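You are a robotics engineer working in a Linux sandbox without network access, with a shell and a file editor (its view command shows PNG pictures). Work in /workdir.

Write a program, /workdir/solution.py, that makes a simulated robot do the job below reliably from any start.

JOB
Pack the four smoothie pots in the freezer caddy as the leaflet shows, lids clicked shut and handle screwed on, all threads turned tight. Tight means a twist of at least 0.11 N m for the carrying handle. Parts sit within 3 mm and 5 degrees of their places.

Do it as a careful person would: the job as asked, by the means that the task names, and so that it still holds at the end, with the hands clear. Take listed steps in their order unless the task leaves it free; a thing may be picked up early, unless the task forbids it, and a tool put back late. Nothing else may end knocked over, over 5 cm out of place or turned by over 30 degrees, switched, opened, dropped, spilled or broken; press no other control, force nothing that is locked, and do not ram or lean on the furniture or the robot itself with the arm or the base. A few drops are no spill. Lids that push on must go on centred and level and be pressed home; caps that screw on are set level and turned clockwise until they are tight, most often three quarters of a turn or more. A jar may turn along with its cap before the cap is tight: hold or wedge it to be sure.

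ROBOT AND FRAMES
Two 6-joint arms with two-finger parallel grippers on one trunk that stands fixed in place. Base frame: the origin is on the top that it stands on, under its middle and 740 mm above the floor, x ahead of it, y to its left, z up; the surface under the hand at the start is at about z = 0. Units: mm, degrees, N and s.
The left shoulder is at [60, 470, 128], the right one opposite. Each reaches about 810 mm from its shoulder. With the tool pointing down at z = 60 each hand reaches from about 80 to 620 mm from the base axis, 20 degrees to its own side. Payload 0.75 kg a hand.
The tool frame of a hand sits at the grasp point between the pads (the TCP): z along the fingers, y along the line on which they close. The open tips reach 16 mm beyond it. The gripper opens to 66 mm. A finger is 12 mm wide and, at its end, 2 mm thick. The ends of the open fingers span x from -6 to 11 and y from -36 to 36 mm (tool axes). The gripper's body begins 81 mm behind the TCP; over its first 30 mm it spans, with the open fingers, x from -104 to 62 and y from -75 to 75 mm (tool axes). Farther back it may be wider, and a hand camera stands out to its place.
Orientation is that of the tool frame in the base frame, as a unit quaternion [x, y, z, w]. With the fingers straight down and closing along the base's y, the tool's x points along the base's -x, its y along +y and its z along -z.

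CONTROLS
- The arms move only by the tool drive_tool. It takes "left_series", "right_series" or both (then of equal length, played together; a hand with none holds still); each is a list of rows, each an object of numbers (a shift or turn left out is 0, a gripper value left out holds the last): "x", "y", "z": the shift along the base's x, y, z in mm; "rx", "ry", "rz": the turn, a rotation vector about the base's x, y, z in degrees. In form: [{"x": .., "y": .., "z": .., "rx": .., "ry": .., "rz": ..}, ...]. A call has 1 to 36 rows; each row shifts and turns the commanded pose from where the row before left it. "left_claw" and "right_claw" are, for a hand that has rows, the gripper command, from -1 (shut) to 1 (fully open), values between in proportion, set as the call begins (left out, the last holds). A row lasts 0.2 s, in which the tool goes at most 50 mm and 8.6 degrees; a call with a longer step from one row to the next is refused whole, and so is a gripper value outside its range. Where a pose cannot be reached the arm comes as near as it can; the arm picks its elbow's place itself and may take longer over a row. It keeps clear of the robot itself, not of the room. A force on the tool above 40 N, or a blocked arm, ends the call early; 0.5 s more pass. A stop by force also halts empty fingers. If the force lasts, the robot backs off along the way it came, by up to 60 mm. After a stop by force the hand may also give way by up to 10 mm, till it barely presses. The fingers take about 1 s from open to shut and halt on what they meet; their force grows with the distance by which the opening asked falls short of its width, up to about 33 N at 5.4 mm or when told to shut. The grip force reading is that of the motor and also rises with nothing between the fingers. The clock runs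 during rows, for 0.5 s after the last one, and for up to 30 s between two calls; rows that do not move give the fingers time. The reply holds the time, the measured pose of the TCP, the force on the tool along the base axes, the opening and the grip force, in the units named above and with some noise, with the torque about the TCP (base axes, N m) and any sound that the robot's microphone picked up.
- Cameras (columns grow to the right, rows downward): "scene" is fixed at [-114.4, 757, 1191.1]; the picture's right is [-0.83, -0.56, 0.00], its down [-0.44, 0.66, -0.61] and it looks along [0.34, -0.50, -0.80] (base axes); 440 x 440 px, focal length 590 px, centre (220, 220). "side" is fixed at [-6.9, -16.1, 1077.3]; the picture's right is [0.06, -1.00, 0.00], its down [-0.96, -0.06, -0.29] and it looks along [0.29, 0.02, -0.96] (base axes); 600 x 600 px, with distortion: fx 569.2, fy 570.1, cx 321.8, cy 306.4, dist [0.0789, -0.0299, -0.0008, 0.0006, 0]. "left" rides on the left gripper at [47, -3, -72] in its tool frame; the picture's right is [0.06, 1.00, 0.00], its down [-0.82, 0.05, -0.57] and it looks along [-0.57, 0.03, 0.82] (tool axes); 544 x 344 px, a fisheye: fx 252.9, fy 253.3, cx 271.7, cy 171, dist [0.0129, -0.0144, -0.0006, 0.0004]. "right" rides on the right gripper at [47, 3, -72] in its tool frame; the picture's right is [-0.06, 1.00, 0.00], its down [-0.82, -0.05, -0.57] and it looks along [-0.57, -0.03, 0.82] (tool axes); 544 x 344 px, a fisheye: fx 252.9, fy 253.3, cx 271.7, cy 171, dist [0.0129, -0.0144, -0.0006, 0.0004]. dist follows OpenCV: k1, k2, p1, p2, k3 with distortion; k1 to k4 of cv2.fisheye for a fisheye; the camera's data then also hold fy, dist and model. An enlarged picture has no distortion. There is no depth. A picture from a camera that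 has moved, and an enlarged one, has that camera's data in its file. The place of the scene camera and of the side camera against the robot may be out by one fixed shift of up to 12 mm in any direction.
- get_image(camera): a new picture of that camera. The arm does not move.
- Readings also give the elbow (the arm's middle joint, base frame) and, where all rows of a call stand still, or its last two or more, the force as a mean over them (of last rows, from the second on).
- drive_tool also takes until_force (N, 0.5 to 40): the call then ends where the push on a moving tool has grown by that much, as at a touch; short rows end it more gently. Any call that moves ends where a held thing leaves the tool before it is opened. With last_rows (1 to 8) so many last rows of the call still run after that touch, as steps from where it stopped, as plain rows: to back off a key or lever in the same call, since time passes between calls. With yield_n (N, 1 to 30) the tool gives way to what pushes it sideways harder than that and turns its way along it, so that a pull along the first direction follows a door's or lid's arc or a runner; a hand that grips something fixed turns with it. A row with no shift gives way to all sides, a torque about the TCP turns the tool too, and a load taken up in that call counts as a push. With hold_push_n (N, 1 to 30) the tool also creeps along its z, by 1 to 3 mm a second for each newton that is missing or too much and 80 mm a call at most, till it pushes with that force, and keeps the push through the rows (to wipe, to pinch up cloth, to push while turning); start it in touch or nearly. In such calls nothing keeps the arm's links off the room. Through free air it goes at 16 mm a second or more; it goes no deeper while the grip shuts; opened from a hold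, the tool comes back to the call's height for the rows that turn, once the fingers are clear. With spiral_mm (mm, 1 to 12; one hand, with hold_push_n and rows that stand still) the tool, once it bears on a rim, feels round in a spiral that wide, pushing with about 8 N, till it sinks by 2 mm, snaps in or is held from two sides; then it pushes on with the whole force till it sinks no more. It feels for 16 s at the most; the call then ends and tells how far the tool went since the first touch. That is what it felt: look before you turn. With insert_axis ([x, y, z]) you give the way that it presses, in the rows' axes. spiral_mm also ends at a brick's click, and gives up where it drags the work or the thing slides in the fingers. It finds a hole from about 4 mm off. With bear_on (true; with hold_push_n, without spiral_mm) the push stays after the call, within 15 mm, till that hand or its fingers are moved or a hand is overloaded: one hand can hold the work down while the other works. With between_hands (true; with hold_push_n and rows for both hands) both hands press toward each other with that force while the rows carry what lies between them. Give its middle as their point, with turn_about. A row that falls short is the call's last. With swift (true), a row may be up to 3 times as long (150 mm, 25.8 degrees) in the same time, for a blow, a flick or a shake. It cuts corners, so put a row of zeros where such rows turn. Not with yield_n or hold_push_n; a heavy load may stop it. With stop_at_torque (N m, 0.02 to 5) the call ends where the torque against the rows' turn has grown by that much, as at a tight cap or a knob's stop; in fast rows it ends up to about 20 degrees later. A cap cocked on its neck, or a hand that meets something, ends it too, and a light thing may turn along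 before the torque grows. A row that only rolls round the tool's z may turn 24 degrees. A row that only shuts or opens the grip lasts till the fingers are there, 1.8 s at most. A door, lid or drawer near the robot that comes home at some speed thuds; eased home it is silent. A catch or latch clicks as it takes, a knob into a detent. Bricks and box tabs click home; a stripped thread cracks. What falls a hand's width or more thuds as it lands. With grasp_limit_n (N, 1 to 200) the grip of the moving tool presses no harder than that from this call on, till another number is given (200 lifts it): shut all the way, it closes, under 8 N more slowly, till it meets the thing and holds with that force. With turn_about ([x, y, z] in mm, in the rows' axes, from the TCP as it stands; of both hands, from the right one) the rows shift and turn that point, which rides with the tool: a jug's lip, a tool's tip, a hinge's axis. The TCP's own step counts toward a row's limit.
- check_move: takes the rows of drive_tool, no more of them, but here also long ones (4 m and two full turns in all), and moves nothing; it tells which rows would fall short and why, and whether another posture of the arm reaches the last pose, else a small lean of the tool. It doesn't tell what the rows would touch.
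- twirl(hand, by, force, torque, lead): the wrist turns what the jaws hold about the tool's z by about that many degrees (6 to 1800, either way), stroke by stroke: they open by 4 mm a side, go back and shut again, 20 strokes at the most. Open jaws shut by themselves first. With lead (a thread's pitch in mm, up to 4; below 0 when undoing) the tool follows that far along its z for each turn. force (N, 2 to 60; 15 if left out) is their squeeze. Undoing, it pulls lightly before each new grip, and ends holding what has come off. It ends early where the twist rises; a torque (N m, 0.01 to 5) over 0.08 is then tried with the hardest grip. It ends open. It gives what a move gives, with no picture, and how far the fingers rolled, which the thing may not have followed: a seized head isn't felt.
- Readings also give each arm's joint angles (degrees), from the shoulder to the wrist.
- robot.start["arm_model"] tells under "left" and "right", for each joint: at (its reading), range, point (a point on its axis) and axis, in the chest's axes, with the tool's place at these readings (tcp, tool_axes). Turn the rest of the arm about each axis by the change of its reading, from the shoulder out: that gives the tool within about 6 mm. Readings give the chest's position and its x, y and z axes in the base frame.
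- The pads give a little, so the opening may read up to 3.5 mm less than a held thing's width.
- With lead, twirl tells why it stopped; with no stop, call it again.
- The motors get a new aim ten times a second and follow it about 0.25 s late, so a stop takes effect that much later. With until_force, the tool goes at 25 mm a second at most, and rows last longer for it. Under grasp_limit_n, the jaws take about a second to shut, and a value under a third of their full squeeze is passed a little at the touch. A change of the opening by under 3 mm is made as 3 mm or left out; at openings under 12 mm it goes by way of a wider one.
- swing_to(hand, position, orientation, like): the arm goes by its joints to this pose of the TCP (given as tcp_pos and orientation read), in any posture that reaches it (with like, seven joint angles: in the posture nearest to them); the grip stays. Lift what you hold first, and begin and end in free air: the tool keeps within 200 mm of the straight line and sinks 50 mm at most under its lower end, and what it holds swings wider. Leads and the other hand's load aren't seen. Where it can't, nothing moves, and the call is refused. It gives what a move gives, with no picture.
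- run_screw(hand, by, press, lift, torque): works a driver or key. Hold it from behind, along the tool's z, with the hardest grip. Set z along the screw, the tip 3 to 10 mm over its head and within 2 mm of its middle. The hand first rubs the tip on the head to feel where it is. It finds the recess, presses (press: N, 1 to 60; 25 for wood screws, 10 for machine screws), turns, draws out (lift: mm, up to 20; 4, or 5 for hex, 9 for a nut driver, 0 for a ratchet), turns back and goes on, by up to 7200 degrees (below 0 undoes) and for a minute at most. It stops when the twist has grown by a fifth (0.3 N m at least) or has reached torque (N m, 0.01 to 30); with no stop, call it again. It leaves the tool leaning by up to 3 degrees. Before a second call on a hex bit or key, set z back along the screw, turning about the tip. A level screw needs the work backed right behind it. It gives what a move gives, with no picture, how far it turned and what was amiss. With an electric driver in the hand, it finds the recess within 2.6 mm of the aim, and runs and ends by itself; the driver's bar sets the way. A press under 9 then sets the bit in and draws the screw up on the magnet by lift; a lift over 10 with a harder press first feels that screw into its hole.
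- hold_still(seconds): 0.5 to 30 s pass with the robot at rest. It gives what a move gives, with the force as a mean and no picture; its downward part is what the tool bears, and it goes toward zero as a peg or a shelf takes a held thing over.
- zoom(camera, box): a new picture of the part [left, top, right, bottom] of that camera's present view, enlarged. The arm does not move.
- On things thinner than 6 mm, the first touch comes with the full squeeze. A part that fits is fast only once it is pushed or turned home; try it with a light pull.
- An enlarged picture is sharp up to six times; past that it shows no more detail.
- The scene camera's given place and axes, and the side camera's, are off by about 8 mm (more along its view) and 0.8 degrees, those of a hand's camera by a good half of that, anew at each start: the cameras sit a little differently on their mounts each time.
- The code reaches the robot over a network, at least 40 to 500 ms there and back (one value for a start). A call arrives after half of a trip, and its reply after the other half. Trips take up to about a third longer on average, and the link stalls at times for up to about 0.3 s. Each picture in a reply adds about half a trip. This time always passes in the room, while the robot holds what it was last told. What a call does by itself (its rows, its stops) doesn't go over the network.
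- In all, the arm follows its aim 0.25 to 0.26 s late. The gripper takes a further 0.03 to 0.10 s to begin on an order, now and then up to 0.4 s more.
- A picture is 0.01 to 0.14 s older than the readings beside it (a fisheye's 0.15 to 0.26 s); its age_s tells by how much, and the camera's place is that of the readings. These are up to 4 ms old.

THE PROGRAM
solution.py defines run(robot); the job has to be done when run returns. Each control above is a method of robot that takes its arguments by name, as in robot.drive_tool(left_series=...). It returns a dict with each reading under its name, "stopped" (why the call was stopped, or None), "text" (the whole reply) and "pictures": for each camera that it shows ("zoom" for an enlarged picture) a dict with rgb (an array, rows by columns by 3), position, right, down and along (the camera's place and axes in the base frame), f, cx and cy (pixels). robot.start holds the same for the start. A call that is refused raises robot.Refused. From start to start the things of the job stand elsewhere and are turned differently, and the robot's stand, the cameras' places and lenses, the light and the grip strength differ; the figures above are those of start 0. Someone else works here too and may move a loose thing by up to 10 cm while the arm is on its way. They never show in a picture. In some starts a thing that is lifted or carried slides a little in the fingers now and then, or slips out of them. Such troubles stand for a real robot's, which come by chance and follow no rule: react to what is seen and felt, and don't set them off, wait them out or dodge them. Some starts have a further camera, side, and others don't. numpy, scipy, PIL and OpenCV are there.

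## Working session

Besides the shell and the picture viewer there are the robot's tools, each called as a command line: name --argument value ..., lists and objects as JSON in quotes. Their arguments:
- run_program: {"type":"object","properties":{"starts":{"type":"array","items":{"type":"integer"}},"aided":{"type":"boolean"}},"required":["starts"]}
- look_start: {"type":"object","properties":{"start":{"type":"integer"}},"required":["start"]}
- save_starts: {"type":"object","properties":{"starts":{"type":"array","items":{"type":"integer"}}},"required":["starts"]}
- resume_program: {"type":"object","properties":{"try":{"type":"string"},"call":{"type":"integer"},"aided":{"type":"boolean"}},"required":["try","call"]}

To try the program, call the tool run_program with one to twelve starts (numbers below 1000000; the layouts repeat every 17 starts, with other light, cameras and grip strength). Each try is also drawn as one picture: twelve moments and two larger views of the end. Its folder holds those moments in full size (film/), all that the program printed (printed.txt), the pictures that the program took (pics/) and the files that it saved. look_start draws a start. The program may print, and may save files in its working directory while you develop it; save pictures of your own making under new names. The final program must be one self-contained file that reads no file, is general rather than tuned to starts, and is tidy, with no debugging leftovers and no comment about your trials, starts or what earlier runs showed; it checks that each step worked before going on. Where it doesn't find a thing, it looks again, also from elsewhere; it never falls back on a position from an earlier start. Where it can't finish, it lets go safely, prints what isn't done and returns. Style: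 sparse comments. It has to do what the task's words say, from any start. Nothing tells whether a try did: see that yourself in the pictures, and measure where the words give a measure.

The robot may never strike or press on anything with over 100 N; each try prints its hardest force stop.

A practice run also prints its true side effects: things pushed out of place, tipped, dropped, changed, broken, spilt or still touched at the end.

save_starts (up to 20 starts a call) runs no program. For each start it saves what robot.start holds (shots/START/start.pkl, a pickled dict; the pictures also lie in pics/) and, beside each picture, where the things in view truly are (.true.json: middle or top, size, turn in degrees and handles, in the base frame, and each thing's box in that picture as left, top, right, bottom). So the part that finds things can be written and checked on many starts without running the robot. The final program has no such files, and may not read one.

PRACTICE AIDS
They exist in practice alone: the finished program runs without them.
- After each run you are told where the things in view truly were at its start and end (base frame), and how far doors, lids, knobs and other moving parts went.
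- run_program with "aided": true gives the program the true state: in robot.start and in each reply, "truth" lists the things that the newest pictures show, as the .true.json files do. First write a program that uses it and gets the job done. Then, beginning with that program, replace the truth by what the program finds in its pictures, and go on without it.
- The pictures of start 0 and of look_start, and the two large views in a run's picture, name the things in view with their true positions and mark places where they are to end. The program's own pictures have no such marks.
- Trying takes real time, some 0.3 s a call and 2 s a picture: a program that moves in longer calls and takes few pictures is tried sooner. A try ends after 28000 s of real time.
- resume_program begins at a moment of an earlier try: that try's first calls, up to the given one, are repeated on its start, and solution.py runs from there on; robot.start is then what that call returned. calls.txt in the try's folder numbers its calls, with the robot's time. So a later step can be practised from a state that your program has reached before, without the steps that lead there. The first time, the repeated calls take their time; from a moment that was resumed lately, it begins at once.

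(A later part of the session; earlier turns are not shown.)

```bash
cd /workdir; wc -l src/*.py dev/*.py; cat src/a_base.py src/b_arm.py
```

```text
   199 src/a_base.py
   299 src/b_arm.py
   109 src/c_caddy.py
   121 src/d_spot.py
   174 src/e_fit.py
   131 src/f_room.py
   140 src/g_setup.py
    90 src/h_find.py
   192 src/i_hands.py
   309 src/j_job.py
   100 dev/cad0.py
    17 dev/cal2.py
     8 dev/close.py
    28 dev/col.py
    12 dev/dbg.py
    22 dev/drops.py
    59 dev/exp.py
    23 dev/fric.py
    45 dev/kin0.py
    10 dev/leaf.py
    50 dev/lib0.py
    15 dev/mont.py
    32 dev/off.py
    16 dev/ortho.py
    16 dev/recal.py
    40 dev/shape.py
    29 dev/shape2.py
    18 dev/shape3.py
    24 dev/t1.py
    17 dev/tfit.py
    12 dev/tr.py
    24 dev/tr2.py
    27 dev/tspot.py
    15 dev/vis.py
  2423 total
import re
import time
from functools import cached_property, lru_cache, partial
from itertools import product

import cv2
import numpy as np
from scipy import ndimage
from scipy.optimize import least_squares
from scipy.spatial.transform import Rotation

UP = np.array([0.0, 0.0, 1.0])
DOWN = np.diag([-1.0, 1.0, -1.0])
JOINTS = [0, 1, 3, 4, 5, 6]
OPEN = 66.0
TIP = 16.0
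FINGER_LINE = np.array([2.3, 0.0, 0.0])


class Trouble(Exception):
    """A step that could not be done."""


# ---------------------------------------------------------------- geometry

def norm(v):
    return np.linalg.norm(v, axis=-1)


def unit(v):
    return np.asarray(v, float) / (norm(v)[..., None] + 1e-12)


def turn(vector):
    return cv2.Rodrigues(np.radians(np.asarray(vector, float)))[0]


def yawed(angle):
    return turn(UP * angle)


def rotvec(rot):
    return Rotation.from_matrix(rot).as_rotvec(degrees=True)


def angle_between(a, b):
    return np.degrees(np.arccos(np.clip(unit(a) @ unit(b), -1, 1)))


def bearing(v):
    return np.degrees(np.arctan2(v[1], v[0]))


def wrap(angle, period=360):
    return (angle + period / 2) % period - period / 2


def swing(a, b):
    """The shortest rotation that takes direction a to direction b."""
    axis = np.cross(a, b)
    return turn(unit(axis if norm(axis) > 1e-9 else np.cross(a, [1, 0.3, 0])) * angle_between(a, b))


def frame(rot=np.eye(3), pos=(0, 0, 0)):
    out = np.eye(4)
    out[:3, :3], out[:3, 3] = rot, pos
    return out


def inverse(pose):
    return frame(pose[:3, :3].T, -pose[:3, :3].T @ pose[:3, 3])


def carry(pose, points):
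    return np.asarray(points, float) @ pose[:3, :3].T + pose[:3, 3]


def moved(pose, shift=(0, 0, 0), rotation=(0, 0, 0)):
    return frame(turn(rotation) @ pose[:3, :3], pose[:3, 3] + shift)


def difference(a, b):
    """The shift and turn, in base axes, that lead from pose b to pose a."""
    return np.r_[a[:3, 3] - b[:3, 3], rotvec(a[:3, :3] @ b[:3, :3].T)]


def squared(axes):
    u, _, v = np.linalg.svd(np.array(axes, float).T)
    return u @ v


def circle(radius, z=0.0, count=48):
    a = np.arange(count) * 2 * np.pi / count
    return np.c_[radius * np.cos(a), radius * np.sin(a), np.full(count, float(z))]


def block(xs, ys, zs):
    return np.array([[x, y, z] for x in xs for y in ys for z in zs], float)


def finger_points(width, side):
    """Corners of one finger in the tool frame."""
    rings = [(TIP, 6, 0, 1.5), (-26, 23, 3, 25), (-53, 35, 5, 26), (-81, 25, 5, 26)]
    return np.array([[x * half, side * (width / 2 + y), z]
                     for z, half, *ys in rings for x in (-1, 1) for y in ys])


# ---------------------------------------------------------------- pictures

def chroma(rgb):
    """Log of red and of blue over green: shade leaves them nearly alone."""
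    log = np.log(rgb.astype(np.float32) + 8)
    return np.stack([log[..., 0] - log[..., 1], log[..., 2] - log[..., 1]], -1)


class View:
    """A picture with its camera's pose in the base frame."""

    def __init__(self, picture, pose, tool=None, width=OPEN):
        self.data, self.pose, self.tool, self.width = picture, pose, tool, width
        self.rgb, self.cast, self.weighted = picture.get("rgb"), np.zeros(2), {}

    @cached_property
    def tones(self):
        """Chroma without the camera's colour cast, and a little of the brightness."""
        brightness = np.log(self.rgb[..., 1:2].astype(np.float32) + 8)
        return np.concatenate([chroma(self.rgb) - self.cast, 0.3 * brightness], -1).astype(np.float32)

    def pixels(self, local):
        d = self.data
        r = norm(local[..., :2]) + 1e-9
        if d.get("model") == "fisheye":
            a = np.minimum(np.arctan2(r, local[..., 2]), 1.5)
            scale = a * (1 + sum(k * a ** (2 * i + 2) for i, k in enumerate(d["dist"]))) / r
        else:
            scale = 1 / np.maximum(local[..., 2], 1e-3)
        return local[..., :2] * scale[..., None] * [d["f"], d.get("fy", d["f"])] + [d["cx"], d["cy"]]

    def project(self, points):
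        return self.pixels(carry(inverse(self.pose), points))

    def rays(self, uv):
        """Directions in the camera's frame; for enlarged pictures."""
        xy = (np.asarray(uv, float) - [self.data["cx"], self.data["cy"]]) / self.data["f"]
        return np.concatenate([xy, np.ones_like(xy[..., :1])], -1)

    @cached_property
    def free(self):
        """1 where the picture shows the scene, 0 on the fingers and outside the lens."""
        mask = np.ones(self.rgb.shape[:2], np.uint8)
        if self.data.get("model") == "fisheye":
            v, u = np.indices(mask.shape)
            mask[np.hypot(u - self.data["cx"], v - self.data["cy"]) > self.data["f"] * 1.02] = 0
        for side in (-1, 1):
            corners = finger_points(self.width, side)[:12]
            t = np.linspace(0, 1, 6)[:, None, None]
            edges = np.concatenate([corners[a:a + 4] * (1 - t) + corners[a + 4:a + 8] * t for a in (0, 4)])
            uv = np.clip(self.project(carry(self.tool, edges.reshape(-1, 3))), -4000, 4000)
            cv2.fillConvexPoly(mask, cv2.convexHull(uv.round().astype(np.int32)), 0)
        return cv2.erode(mask, np.ones((3, 3), np.uint8), iterations=int(1 + self.data["f"] / 120)).astype(np.float32)


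def sample(image, uv):
    uv = (np.clip(uv, -1e4, 1e4) - 0.5).astype(np.float32)
    return cv2.remap(image, uv[..., 0], uv[..., 1], cv2.INTER_LINEAR)


def ground(centre, half, step, z):
    """A square grid of points on a level plane."""
    g = np.arange(-half, half + step / 2, step)
    x, y = np.meshgrid(centre[0] + g, centre[1] + g, indexing="ij")
    return np.stack([x, y, np.full_like(x, z)], -1)


def outward(view, points, tangents, outs):
    """Pixels of contour points, and the picture's normals there."""
    uv = view.project(points)
    along = view.project(points + 0.1 * tangents) - uv
    normals = unit(np.c_[along[:, 1], -along[:, 0]])
    return uv, normals * np.sign(((view.project(points + 0.1 * outs) - uv) * normals).sum(1))[:, None]


def slopes(image, free, uv, normals, reach, blur=0.9):
    """Along each normal: how fast a grey image falls, or a colour image changes."""
    steps = np.arange(-reach - 2, reach + 2.01, 0.5)
    lines = uv[:, None] + steps[None, :, None] * normals[:, None]
    fall = -2 * ndimage.gaussian_filter1d(sample(image, lines), 2 * blur, axis=1, order=1, mode="nearest")
    if fall.ndim == 3:
        fall = norm(fall)
    return steps, fall * (ndimage.minimum_filter1d(sample(free, lines), 9, axis=1) > 0.99)


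def find_edges(image, free, uv, normals, reach, floor, blur=0.9):
    """Follows each normal to the best edge nearby; gives the points and which are sound."""
    steps, fall = slopes(image, free, uv, normals, reach, blur)
    best = np.argmax((fall * np.exp(-0.5 * (steps / reach) ** 2))[:, 4:-4], 1) + 4
    before, at, after = (fall[np.arange(len(uv)), best + i] for i in (-1, 0, 1))
    offset = steps[best] + np.clip(0.25 * (after - before) / np.maximum(2 * at - before - after, 1e-9), -1, 1)
    return uv + offset[:, None] * normals, (at > floor) & (before > 0) & (after > 0)


# ---------------------------------------------------------------- arms

WRIST = np.array([0.0, 0.0, -200.0])
CRANK = 11.3
STIFFNESS = np.array([0.75, 4.6, 4.0, 0.18, 0.65, 0.18])
STILL = np.zeros(6)
FEWEST_FIRST = sorted(np.ndindex(*[2] * 6), key=lambda moving: np.dot(moving, [1, 2, 2.2, 1.2, 1.1, 0.5]))


class Arm:
    """One arm: its kinematics, its calibration, and moves that allow for the joints' friction."""

    def __init__(self, robot, side):
        self.robot, self.side = robot, side
        start = robot.start
        model = start["arm_model"][side]
        chest = np.round(start["chest position"])
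        self.at = np.array(model["at"])[JOINTS]
        self.limits = np.array(model["range"])[JOINTS]
        self.points = np.array(model["point"])[JOINTS] + chest
        self.axes = unit(np.array(model["axis"])[JOINTS])
        self.home = frame(squared(model["tool_axes"]), model["tcp"] + chest)
        self.shoulder = self.points[1]
        self.sign = np.sign(self.shoulder[1])
        self.lens = {k: v for k, v in start["pictures"][side].items() if k != "rgb"}
        self.given_mount = inverse(self.home) @ self.given_pose(self.lens)
        self.mount = self.given_mount
        self.offset, self.flange = np.zeros(6), frame(pos=FINGER_LINE)
        self.trim = np.zeros((2, 6))
        self.aim, self.cast = None, np.zeros(2)
        self.load, self.sounds = None, []
        self.take(start)

    @staticmethod
    def given_pose(picture):
        return frame(squared([picture[k] for k in ("right", "down", "along")]), picture["position"])

    def chain(self, q):
        pose, points, axes = np.eye(4), [], []
        for point, axis, angle in zip(self.points, self.axes, q - self.at):
            points.append(carry(pose, point))
            axes.append(pose[:3, :3] @ axis)
            rot = turn(axis * angle)
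            pose = pose @ frame(rot, point - rot @ point)
        return pose @ self.home, np.array(points), np.array(axes)

    def jacobian(self, q):
        pose, points, axes = self.chain(q)
        return pose, np.r_[np.radians(np.cross(axes, pose[:3, 3] - points)).T, axes.T]

    def joints_for(self, pose, q):
        for _ in range(25):
            now, jac = self.jacobian(q)
            step = np.linalg.solve(jac.T @ jac + 1e-6 * np.eye(6), jac.T @ difference(pose, now))
            q = q + step * min(1, 20 / (abs(step).max() + 1e-9))
            if abs(step).max() < 2e-3:
                return q
        return None

    def true_pose(self, q):
        return self.chain(q + self.offset)[0] @ self.flange

    @property
    def pose(self):
        return self.true_pose(self.q)

    def azimuth(self, point):
        return bearing(point[:2] - self.shoulder[:2])

    def posed(self, point, yaw=0.0, lean=0.0):
        """A tool pose with the fingers leaning outward, turned by yaw from the arm's plane."""
        return frame(yawed(self.azimuth(np.asarray(point)) + yaw) @ turn([0, -lean, 0]) @ DOWN, point)

    def rough_joints(self, pose):
        wrist = carry(pose, WRIST) - self.shoulder
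        upper, fore, span = norm(self.points[2] - self.shoulder), norm(self.points[4] - self.points[2]), norm(wrist)
        lift, bend = (np.degrees(np.arccos(np.clip((a * a + span * span - b * b) / (2 * a * span), -1, 1)))
                      for a, b in ((upper, fore), (fore, upper)))
        q = np.array([-self.sign * bearing(wrist), angle_between(wrist, UP) - lift - CRANK, lift + bend + CRANK, 0, 0, 0])
        straight, _, axes = self.chain(q)
        roll, pitch, spin = np.sign((axes[3:] @ straight[:3, :3])[[0, 1, 2], [2, 1, 2]])
        rot = straight[:3, :3].T @ pose[:3, :3]
        q[3:] = (roll * bearing(pitch * rot[:2, 2]), angle_between(rot[:, 2], UP),
                 spin * bearing(pitch * rot[2, :2] * [-1, 1]))
        return q

    def solve(self, pose):
        """Joint readings at which the tool is truly at this pose, or None."""
        pose = pose @ inverse(self.flange)
        if norm(carry(pose, WRIST) - self.shoulder) > 598:
            return None
        q = self.rough_joints(pose)
        if q[4] < 12 or abs(q[3]) > 110:
            return None
        q = self.joints_for(pose, q)
        if q is None:
            return None
        q = q - self.offset
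        return q if (q > self.limits[:, 0] + 6).all() and (q < self.limits[:, 1] - 6).all() else None

    def call(self, control, **arguments):
        try:
            return getattr(self.robot, control)(**arguments)
        except self.robot.Refused as refusal:
            self.aim = None
            raise Trouble("%s was refused: %s" % (control, refusal)) from None

    def take(self, reply):
        self.reply, self.at_rest = reply, False
        self.twist = reply[self.side + "_moment"][2]
        self.width = reply[self.side + "_width"]
        self.force = np.array(reply[self.side + "_contact_force"])
        self.sounds += re.findall(r"heard: (.*)", reply.get("text", ""))
        q = np.array(reply[self.side + "_joint angles"])[JOINTS]
        pose, jac = self.jacobian(q)
        miss = reply[self.side + "_tcp_pos"] - pose[:3, 3]
        self.q = q + jac[:3].T @ np.linalg.solve(jac[:3] @ jac[:3].T + 25 * np.eye(3), miss)
        return reply

    def lag(self, q, heading):
        """How far the command must lead each joint that moves this way."""
        pose, points, _ = self.chain(q)
        out = unit(np.r_[points[4, :2] - self.shoulder[:2], 0])
        wrist = (points[4] - self.shoulder) @ out
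        forearm = (points[4] - points[2]) @ out
        hand = (pose[:3, 3] - points[4]) @ out
        rising = np.array([0.2, 0.3 - 0.0011 * wrist, 0.1 - 0.0003 * forearm, 0.2, 0.15 - 0.0005 * hand, 0.15])
        falling = np.array([-0.2, -0.45 - 0.0046 * wrist, -0.3 - 0.0017 * forearm, -0.2, -0.25 - 0.002 * hand, -0.15])
        rising, falling = rising + self.trim[0], falling + self.trim[1]
        return (rising + falling) / 2 + heading * (rising - falling) / 2

    def drive(self, rows, claw=None, **options):
        keys = ("x", "y", "z", "rx", "ry", "rz")
        options[self.side + "_series"] = [dict(zip(keys, map(float, row))) for row in rows]
        if claw is not None:
            options[self.side + "_claw"] = float(np.clip(2 * claw / OPEN - 1, -1, 1))
        stopped = self.take(self.call("drive_tool", **options))["stopped"]
        if stopped:
            self.aim = None
            if "stop_at_torque" not in options or "torque" not in stopped:
                raise Trouble("the %s arm was stopped: %s" % (self.side, stopped))

    def jaws(self, width, **options):
        self.drive([STILL], width, **options)
        self.drive([STILL] * 2)

    def anchor(self):
        """Gives the arm a known command where it stands."""
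        aim = self.q + self.lag(self.q, 0)
        pose = self.chain(aim)[0]
        self.take(self.call(
            "swing_to", hand=self.side, position=pose[:3, 3].tolist(),
            orientation=Rotation.from_matrix(pose[:3, :3]).as_quat().tolist(),
            like=np.insert(aim, 2, 0).tolist()))
        self.aim = aim

    def route(self, begin, goal, speed):
        """Joint waypoints, one for each row, to the joints goal; reach and height change evenly."""
        first, last = self.true_pose(begin), self.true_pose(goal)
        ends = [p[:3, 3] - self.shoulder for p in (first, last)]
        gap = difference(last, first)
        count = int(np.ceil(max(norm(gap[:3]) / speed, norm(gap[3:]) / 6, abs(goal - begin).max() / 6, 1)))
        path = []
        for t in np.arange(1, count) / count:
            q = begin + t * (goal - begin)
            pose = self.true_pose(q)
            reach = norm(ends[0][:2]) * (1 - t) + norm(ends[1][:2]) * t
            pose[:2, 3] = self.shoulder[:2] + reach * unit(pose[:2, 3] - self.shoulder[:2])
            pose[2, 3] = first[2, 3] * (1 - t) + last[2, 3] * t
            better = self.solve(pose)
            path.append(q if better is None or abs(better - q).max() > 40 else better)
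        return path + [goal]

    def command(self, aims, claw=None):
        """Sends the arm through these joint commands, a row or more for each."""
        rows, last = [], self.chain(self.aim)[0]
        for aim in aims:
            pose = self.chain(aim)[0]
            step = difference(pose, last)
            parts = int(max(norm(step[:3]) / 48, norm(step[3:]) / 8.4)) + 1
            rows += [step / parts] * parts
            last = pose
        self.aim = aims[-1]
        for i in range(0, len(rows), 36):
            self.drive(rows[i:i + 36], claw)

    def go(self, pose, speed=30.0, claw=None, rest=2):
        """Moves the tool to a true pose at about speed mm a row."""
        goal = self.solve(pose)
        if goal is None:
            raise Trouble("a pose is out of the %s arm's reach" % self.side)
        self.go_joints(goal, speed, claw, rest)

    def go_joints(self, goal, speed, claw=None, rest=2):
        """After the rest the command eases to where friction holds every joint still."""
        if self.aim is None:
            self.anchor()
        begin = previous = self.q
        aims, heading = [], np.zeros(6)
        for q in self.route(begin, goal, speed):
            heading = np.where(abs(q - previous) > 0.02, np.sign(q - previous), heading)
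            aims.append(q + self.lag(q, heading))
            previous = q
        self.command(aims + aims[-1:] * rest + [goal + self.lag(goal, 0)] * (rest > 0), claw)
        trace(self, begin, goal, aims[-1], heading)  #dev
        if rest:
            miss = np.clip(goal - self.q, -0.6, 0.6) * (heading != 0) * (abs(goal - self.q) < 2)
            self.trim = np.clip(self.trim + miss * (0.1 + 0.12 * np.array([heading > 0, heading < 0])), -0.9, 0.9)

    def settle(self, pose, across=0.7, along=1.5, tries=12):
        """Corrects the pose till it is this close, moving as few joints as will do."""
        limits = np.array([across, across, along, 0.7, 0.7, 1.5])
        for left in range(tries, -1, -1):
            miss = difference(pose, self.pose)
            if norm(miss[:2]) < across and (abs(miss) < limits).all() or not left:
                return miss
            jac = self.jacobian(self.q)[1] / limits[:, None]
            for moving in FEWEST_FIRST:
                step = np.linalg.lstsq(jac * moving, miss / limits, rcond=1e-6)[0]
                rest = miss / limits - jac @ step
                if norm(rest[:2]) < 0.6 and abs(rest).max() < 0.9:
                    break
            if abs(step).max() > 4:
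                self.go(pose, 8)
            else:
                self.go_joints(self.q + step, 8)

    def bear_down(self, q, force):
        """Leads the joints beyond q, where the fingertips touch, so that they press straight down."""
        pose, points, axes = self.chain(q)
        lead = np.cross(axes, carry(pose, [0, 0, TIP]) - points) @ -UP * force / 1000 / STIFFNESS
        aim = q + lead + self.lag(q, np.clip(lead / 0.5, -1, 1))
        self.command(list(np.linspace(self.aim, aim, 5)[1:]) + [aim] * 2)

    def roll(self, by, step, rest=0, **options):
        """Turns the last joint alone, clockwise about the tool's z; tells whether it went all the way."""
        count = int(np.ceil(abs(by) / step))
        axis = self.chain(self.q if self.aim is None else self.aim)[0][:3, 2]
        rows = [np.r_[0, 0, 0, axis * by / count]] * count + [STILL] * rest
        for i in range(0, len(rows), 36):
            self.drive(rows[i:i + 36], **options)
            if self.reply["stopped"]:
                return False
        if self.aim is not None:
            self.aim = self.aim - np.eye(6)[5] * by
        return True

    def look(self, points=None, box=None):
        """A picture from the hand camera, enlarged to these points or this box if given."""
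        if points is not None:
            uv = View(self.lens, self.pose @ self.mount).project(points)
            size = np.array([2 * self.lens["cx"], 2 * self.lens["cy"]]).round() - 2
            side = np.clip(np.ptp(uv, axis=0).max() + 8, 60, size[1])
            corner = np.clip((uv.min(0) + uv.max(0) - side) / 2, 0, size - side)
            box = np.r_[corner, corner + side]
        if not self.at_rest:
            # A picture is older than the pose given with it.
            time.sleep(0.4)
            self.at_rest = True
        if box is None:
            picture = self.call("get_image", camera=self.side)["pictures"][self.side]
        else:
            picture = self.call("zoom", camera=self.side, box=[int(v) for v in box])["pictures"]["zoom"]
        q = self.joints_for(self.given_pose(picture) @ inverse(self.given_mount), self.q)
        view = View(picture, None, None, self.width)
        view.q = self.q = self.q if q is None else q
        return self.placed(view)

    def placed(self, view):
        view.tool = self.true_pose(view.q)
        view.pose, view.cast = view.tool @ self.mount, self.cast
        return view

    def find_fingertips(self, views):
        """Sets the camera's place on the hand from where the open fingertips show."""
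        bright = np.max([v.rgb.max(2) for v in views], 0).astype(np.float32)
        probe = View(views[0].data, self.mount)
        rays = []
        for side in (-1, 1):
            corner = np.array([6, side * (OPEN / 2 + 0.35), TIP])
            middle = probe.project(np.array([6.0, 0, TIP]))[0]
            dark = bright < 0.5 * np.median(bright[:40]) + 15
            dark[:, slice(int(middle), None) if side < 0 else slice(0, int(middle))] = False
            labels, _ = ndimage.label(ndimage.binary_opening(dark, iterations=1))
            sizes = np.bincount(labels.ravel())[1:]
            if not len(sizes):
                return False
            v, u = np.nonzero(labels == 1 + sizes.argmax())
            best = np.argsort(v + 0.45 * side * u)[:4]
            uv = np.array([u[best].mean(), v[best].mean()]) + 0.5
            if norm(uv - probe.project(corner)) > 0.2 * probe.data["f"]:
                return False
            rays.append((self.mount[:3, :3] @ unit(probe.rays(uv)), corner))
        across = [np.eye(3) - np.outer(ray, ray) for ray, _ in rays]
        place = np.linalg.solve(sum(across), sum(a @ corner for a, (_, corner) in zip(across, rays)))
        self.mount = frame(self.mount[:3, :3], place)
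        return True
```

```bash
cd /workdir; cat src/c_caddy.py src/d_spot.py
```

```text
# ---------------------------------------------------------------- the caddy

DECK, STUD, WELL_FLOOR, POT_BED, RIM = 36.0, 48.0, 14.0, 18.0, 76.0
WELLS = {"green": (-44, 44), "orange": (44, 44), "pink": (-44, -44), "purple": (44, -44)}
RING_HUES = {"green": (-105, 35), "orange": (-42, 14), "pink": (2, 22), "purple": (45, 22)}
RING = 33.0


def spot_caddy(view, centre, half):
    """A rough pose of the caddy from its four coloured rings, and the score of the match."""
    step = 2.0
    grid = ground(centre, half, step, DECK)
    uv = view.project(grid)
    rgb, free = sample(view.rgb, uv), sample(view.free, uv)
    tint = chroma(rgb)
    blueness = np.where((free > 0.5) & (rgb[..., 1] > 90), tint[..., 1] - tint[..., 0], -9)
    deck = blueness >= np.sort(blueness.ravel())[-2500]
    tint = tint - np.median(tint[deck], 0)
    hue, strength = np.degrees(np.arctan2(tint[..., 1], tint[..., 0])), np.clip(norm(tint) / 0.25, 0, 1)
    radius = norm(ground((0, 0), 44, step, 0))
    zones = [(radius > 27) & (radius < 34), (radius > 37) & (radius < 44)]
    kernel = (zones[0] / zones[0].sum() - zones[1] / zones[1].sum()).astype(np.float32)
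    rings = {}
    for name, (middle, spread) in RING_HUES.items():
        like = strength * np.exp(-0.5 * (wrap(hue - middle) / spread) ** 2) * free * (rgb.max(-1) > 40)
        rings[name] = cv2.filter2D(like.astype(np.float32), -1, kernel, borderType=cv2.BORDER_CONSTANT)
    wide = {name: np.sqrt(ndimage.maximum_filter(np.maximum(r, 0), 7)) for name, r in rings.items()}
    best = (-1,)
    for yaw in range(0, 360, 4):
        cells = {name: np.round(yawed(yaw)[:2, :2] @ at / step).astype(int) for name, at in WELLS.items()}
        total = cv2.blur(sum(np.roll(wide[name], -cells[name], (0, 1)) for name in WELLS), (3, 3))
        if total.max() > best[0]:
            best = (total.max(), yaw, cells, np.array(np.unravel_index(total.argmax(), total.shape)))
    score, yaw, cells, cell = best
    pose = frame(yawed(yaw), grid[tuple(cell)] * [1, 1, 0])
    seen = []
    for name in WELLS:
        low = np.clip(cell + cells[name] - 5, 0, len(grid) - 11)
        window = rings[name][low[0]:low[0] + 11, low[1]:low[1] + 11]
        seen.append(uv[tuple(low + np.unravel_index(window.argmax(), window.shape))])
    centres = [(*at, DECK) for at in WELLS.values()]

    def misfit(v):
        return np.r_[(view.project(carry(moved(pose, v[:3], v[3:]), centres)) - seen).ravel() / 2, v[2:5] / [15, 4, 4]]

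    v = least_squares(misfit, np.zeros(6), loss="soft_l1").x
    return moved(pose, v[:3], v[3:]), score / 4


def caddy_outline():
    ring = circle(1, 0, 72)
    points = [ring * RING + (*at, DECK) for at in WELLS.values()]
    outs = [-ring] * 4
    for quarter in range(4):
        points.append(block([95], np.linspace(-85, 85, 36), [DECK]) @ yawed(90 * quarter).T)
        outs.append(np.tile(yawed(90 * quarter)[:, 0], (36, 1)))
    return np.concatenate(points), np.concatenate(outs)


def fit_caddy(view, pose, reaches=(14, 8, 4, 3), stiffness=0.01, hidden=()):
    """The caddy's pose as this view shows it, how many points of its outline agree, and how many might."""
    points, outs = caddy_outline()
    image = view.rgb[..., 1:].astype(np.float32).mean(2)
    free, first = view.free.copy(), pose
    for cloud in hidden:
        cv2.fillConvexPoly(free, cv2.convexHull(np.clip(view.project(cloud), -4000, 4000).astype(np.int32)), 0)
    for reach in reaches:
        away = outs @ pose[:3, :3].T
        uv, normals = outward(view, carry(pose, points), np.cross(pose[:3, 2], away), away)
        edge, good = find_edges(image, free, uv, normals, reach, 2.5)
        if good.sum() < 40:
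            return first, 0, 0

        def misfit(v):
            trial = moved(pose, v[:3], v[3:])
            gaps = ((view.project(carry(trial, points[good])) - edge[good]) * normals[good]).sum(1)
            return np.r_[gaps, np.clip(stiffness * difference(trial, first)[2:5] * [1, 4, 4], -50, 50)]

        result = least_squares(misfit, np.zeros(6), loss="cauchy", f_scale=reach / 6)
        pose = moved(pose, result.x[:3], result.x[3:])
    return pose, (abs(result.fun[:-3]) < 0.7).sum(), (sample(free, uv[None]) > 0.99).sum()


def calibrate(sightings):
    """Fits each arm's joint offsets to views of the caddy; gives the caddy's pose.

    A sighting is (arm, joints, the caddy's pose in the camera's frame).
    """
    arms = list(dict.fromkeys(arm for arm, _, _ in sightings))
    arm, q, seen = sightings[-1]
    guess = arm.true_pose(q) @ arm.mount @ seen
    spread = np.array([0.6, 0.4, 0.4, 2, 2, 4, 0.7, 0.5, 0.7, 0.4, 0.4, 0.4])

    def misfit(v):
        caddy = frame(yawed(v[2]), (v[0], v[1], 0))
        out = []
        for arm, w in zip(arms, v[3:].reshape(-1, 12)):
            arm.offset, arm.flange = w[:6], frame(turn(w[9:]), w[6:9] + FINGER_LINE)
            out.append(w / spread)
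        for arm, q, seen in sightings:
            out.append(difference(arm.true_pose(q) @ arm.mount @ seen, caddy) / [0.5, 0.5, 0.5, 0.15, 0.15, 0.1])
        return np.concatenate(out)

    v = np.r_[guess[:2, 3], bearing(guess[:3, 0]), np.zeros(12 * len(arms))]
    v = least_squares(misfit, v, loss="soft_l1").x
    worst = abs(misfit(v)[12 * len(arms):]).reshape(-1, 6).max(1)
    return frame(yawed(v[2]), (v[0], v[1], 0)), worst


# ---------------------------------------------------------------- finding things

class Kind:
    """A kind of part: its convex pieces as clouds of points, its colour, its grip, and the tilt it rights itself from."""

    def __init__(self, name, pieces, colour=None, force=3.0, bite=6.0, rights=28, square=False):
        self.name, self.pieces, self.colour = name, pieces, colour
        self.force, self.bite, self.rights, self.square = force, bite, rights, square
        self.cloud = np.concatenate(pieces)
        self.radius, self.half = self.cloud[:, 0].max(), self.cloud[:, 2].max()


def lathe(*rings):
    return np.concatenate([circle(radius, z) for radius, z in rings])


def drum(width, height, low, high):
    r, h = width / 2, height / 2
    return [lathe((r - low, -h), (r, low - h), (r, h - high), (r - high, h))]


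def cube(width, rounding):
    corners = block(*[(-1, 1)] * 3) * (width / 2 - rounding)
    return [(corners[:, None] + rounding * unit(block(*[(-1, -0.4, 0, 0.4, 1)] * 3))).reshape(-1, 3)]


# A colour is (hue, its spread, least and most strength), against a white lid.
POT = Kind("pot", [lathe((26.5, -30.2), (26.5, 31))], force=14, bite=20, rights=20)
LID = Kind("lid", drum(59.3, 12.3, 0, 1.35), (0, 1000, 0, 0.06), force=15, bite=6)
BLOCKS = {well: Kind(name + " block", drum(40.8, 22.1, 1.4, 2.6), colour, force=6, bite=8) for well, name, colour in (
    ("green", "spinach", (-131, 12, 0.3, 2)), ("orange", "carrot", (-51, 10, 0.45, 2)),
    ("pink", "raspberry", (20, 10, 0.3, 2)), ("purple", "blueberry", (56, 12, 0.3, 2)))}
BANANA = Kind("banana", drum(27.9, 24.1, 1.4, 1.8), (-78, 18, 0.12, 0.3))
MANGO = Kind("mango", cube(21.6, 2.3), (-78, 9, 0.35, 2), bite=5, square=True)
STRAWBERRY = Kind("strawberry", [lathe((9.9, -13.5), (12.8, -10), (14.2, -6), (13.7, -2), (12, 2), (9.8, 6), (6.5, 10),
                                       (3.6, 12.5), (1, 13.5))], (-7, 10, 0.45, 2), bite=19)
KIWI = Kind("kiwi", drum(31.8, 18.4, 0.9, 2.5), (-104, 9, 0.45, 2), bite=6.5)
FRUIT = {"green": BANANA, "orange": MANGO, "pink": STRAWBERRY, "purple": KIWI}
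HANDLE = Kind("handle", [lathe((15.1, 50), (17.5, 47.5), (17.5, 30.6), (6.6, 24.4)), lathe((6.6, 24.4), (6.6, -28)),
                         lathe((6.6, -28), (9.6, -34), (9.6, -50))], (118, 18, 0.4, 2), force=20, bite=15, rights=0)
SHAFT = 13.2
DECK_TINT = np.array([-0.11, 0.06])


def likeness(kind, tone):
    middle, spread, least, most = kind.colour
    hue, strength = np.degrees(np.arctan2(tone[..., 1], tone[..., 0])), norm(tone[..., :2])
    off = np.maximum(least - strength, 0) / (0.25 * least + 1e-3) + np.maximum(strength - most, 0) / 0.05
    return np.exp(-0.5 * (wrap(hue - middle) / spread) ** 2 - 0.5 * off ** 2)


def around(image, radius, count):
    """Copies of a map, shifted to points on a circle."""
    return np.array([np.roll(image, -np.round(at[:2]).astype(int), (0, 1)) for at in circle(radius, 0, count)])


def blob_score(kind, tone, step):
    """High where a patch of this kind's size and colour stands out from all that is round it."""
    radius = max(0.92 * kind.radius, 12)
    inner = around(tone, 0.62 * radius / step, 8)
    colour = inner.mean(0)
    spread = norm(inner - colour).mean(0)
    gaps = around(tone, (radius + 8) / step, 12) - colour
    contrast = np.sort(norm(gaps), 0)[2]
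    score = likeness(kind, colour) * np.maximum(contrast - spread, 0) / (contrast + spread + 0.06)
    return score * (np.median(gaps[..., 2], 0) < -0.01) if kind is LID else score


def rim_score(view, grid, step):
    """High where the faint outline of a standing pot shows."""
    image = np.log(view.rgb[..., 2].astype(np.float32) + 20)
    directions = circle(1, 0, 28)[:, :2]

    def ring(z, radius):
        flat = cv2.GaussianBlur(sample(image, view.project(grid + UP * z)), (0, 0), 0.6)
        slope = np.stack(np.gradient(flat), -1)
        slope /= norm(slope)[..., None] + 0.008 * step
        parts = [np.roll(abs(slope @ d) - abs(slope @ (d[1], -d[0])), -np.round(d * radius / step).astype(int), (0, 1))
                 for d in directions]
        return np.mean(parts, 0)

    return np.max([ring(foot + 62, 26.8) + ring(foot + 62, 23.2) + ring(foot + 1, 26) for foot in (0, 8)], 0)


def peaks(score, grid, step, gap, count):
    found, score = [], cv2.GaussianBlur(score.astype(np.float32), (0, 0), 2 / step)
    for _ in range(count):
        cell = np.unravel_index(score.argmax(), score.shape)
        found.append((grid[cell][:2], float(score[cell])))
        score[norm(grid - grid[cell]) < gap] = -1
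    return found


def spot(kinds, views, centre, half, step=2.0, keep_out=None):
    """For each kind, the places where these views show it, best first, with their scores."""
    grid = ground(centre, half, step, 0)
    totals = {kind: np.zeros((2,) + grid.shape[:2]) for kind in kinds}
    for view in views:
        near = norm(grid[..., :2] - view.pose[:2, 3]) < 1.3 * view.pose[2, 3] + 60
        if not near.any():
            continue
        part = ndimage.find_objects(near.astype(np.uint8))[0]
        cells = grid[part]
        ray = cells - view.pose[:3, 3]
        steep = (abs(ray[..., 2]) / norm(ray)) ** 4
        inside = np.pad(np.ones(np.maximum(np.array(steep.shape) - 2, 0), np.float32), 1)
        uv, free = view.project(cells + UP * 18), view.free
        tone = cv2.GaussianBlur(sample(view.tones, uv), (0, 0), 1.6 / step)
        for kind in kinds:
            clear = sample(free, uv) * inside
            if kind is POT:
                clear = clear * sample(free, view.project(cells + UP * 68))
            clear = cv2.blur(clear, (int((2 * kind.radius + 8) / step),) * 2, borderType=cv2.BORDER_CONSTANT)
            weight = steep * np.clip(5 * clear - 4, 0, 1)
            score = rim_score(view, cells, step) if kind is POT else blob_score(kind, tone, step)
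            totals[kind][(slice(None),) + part] += [score * weight, weight]
    allowed = 1 if keep_out is None else ~keep_out(grid)
    return {kind: peaks(allowed * total / (weight + 0.1), grid, step, 1.7 * kind.radius, 7)
            for kind, (total, weight) in totals.items()}
```

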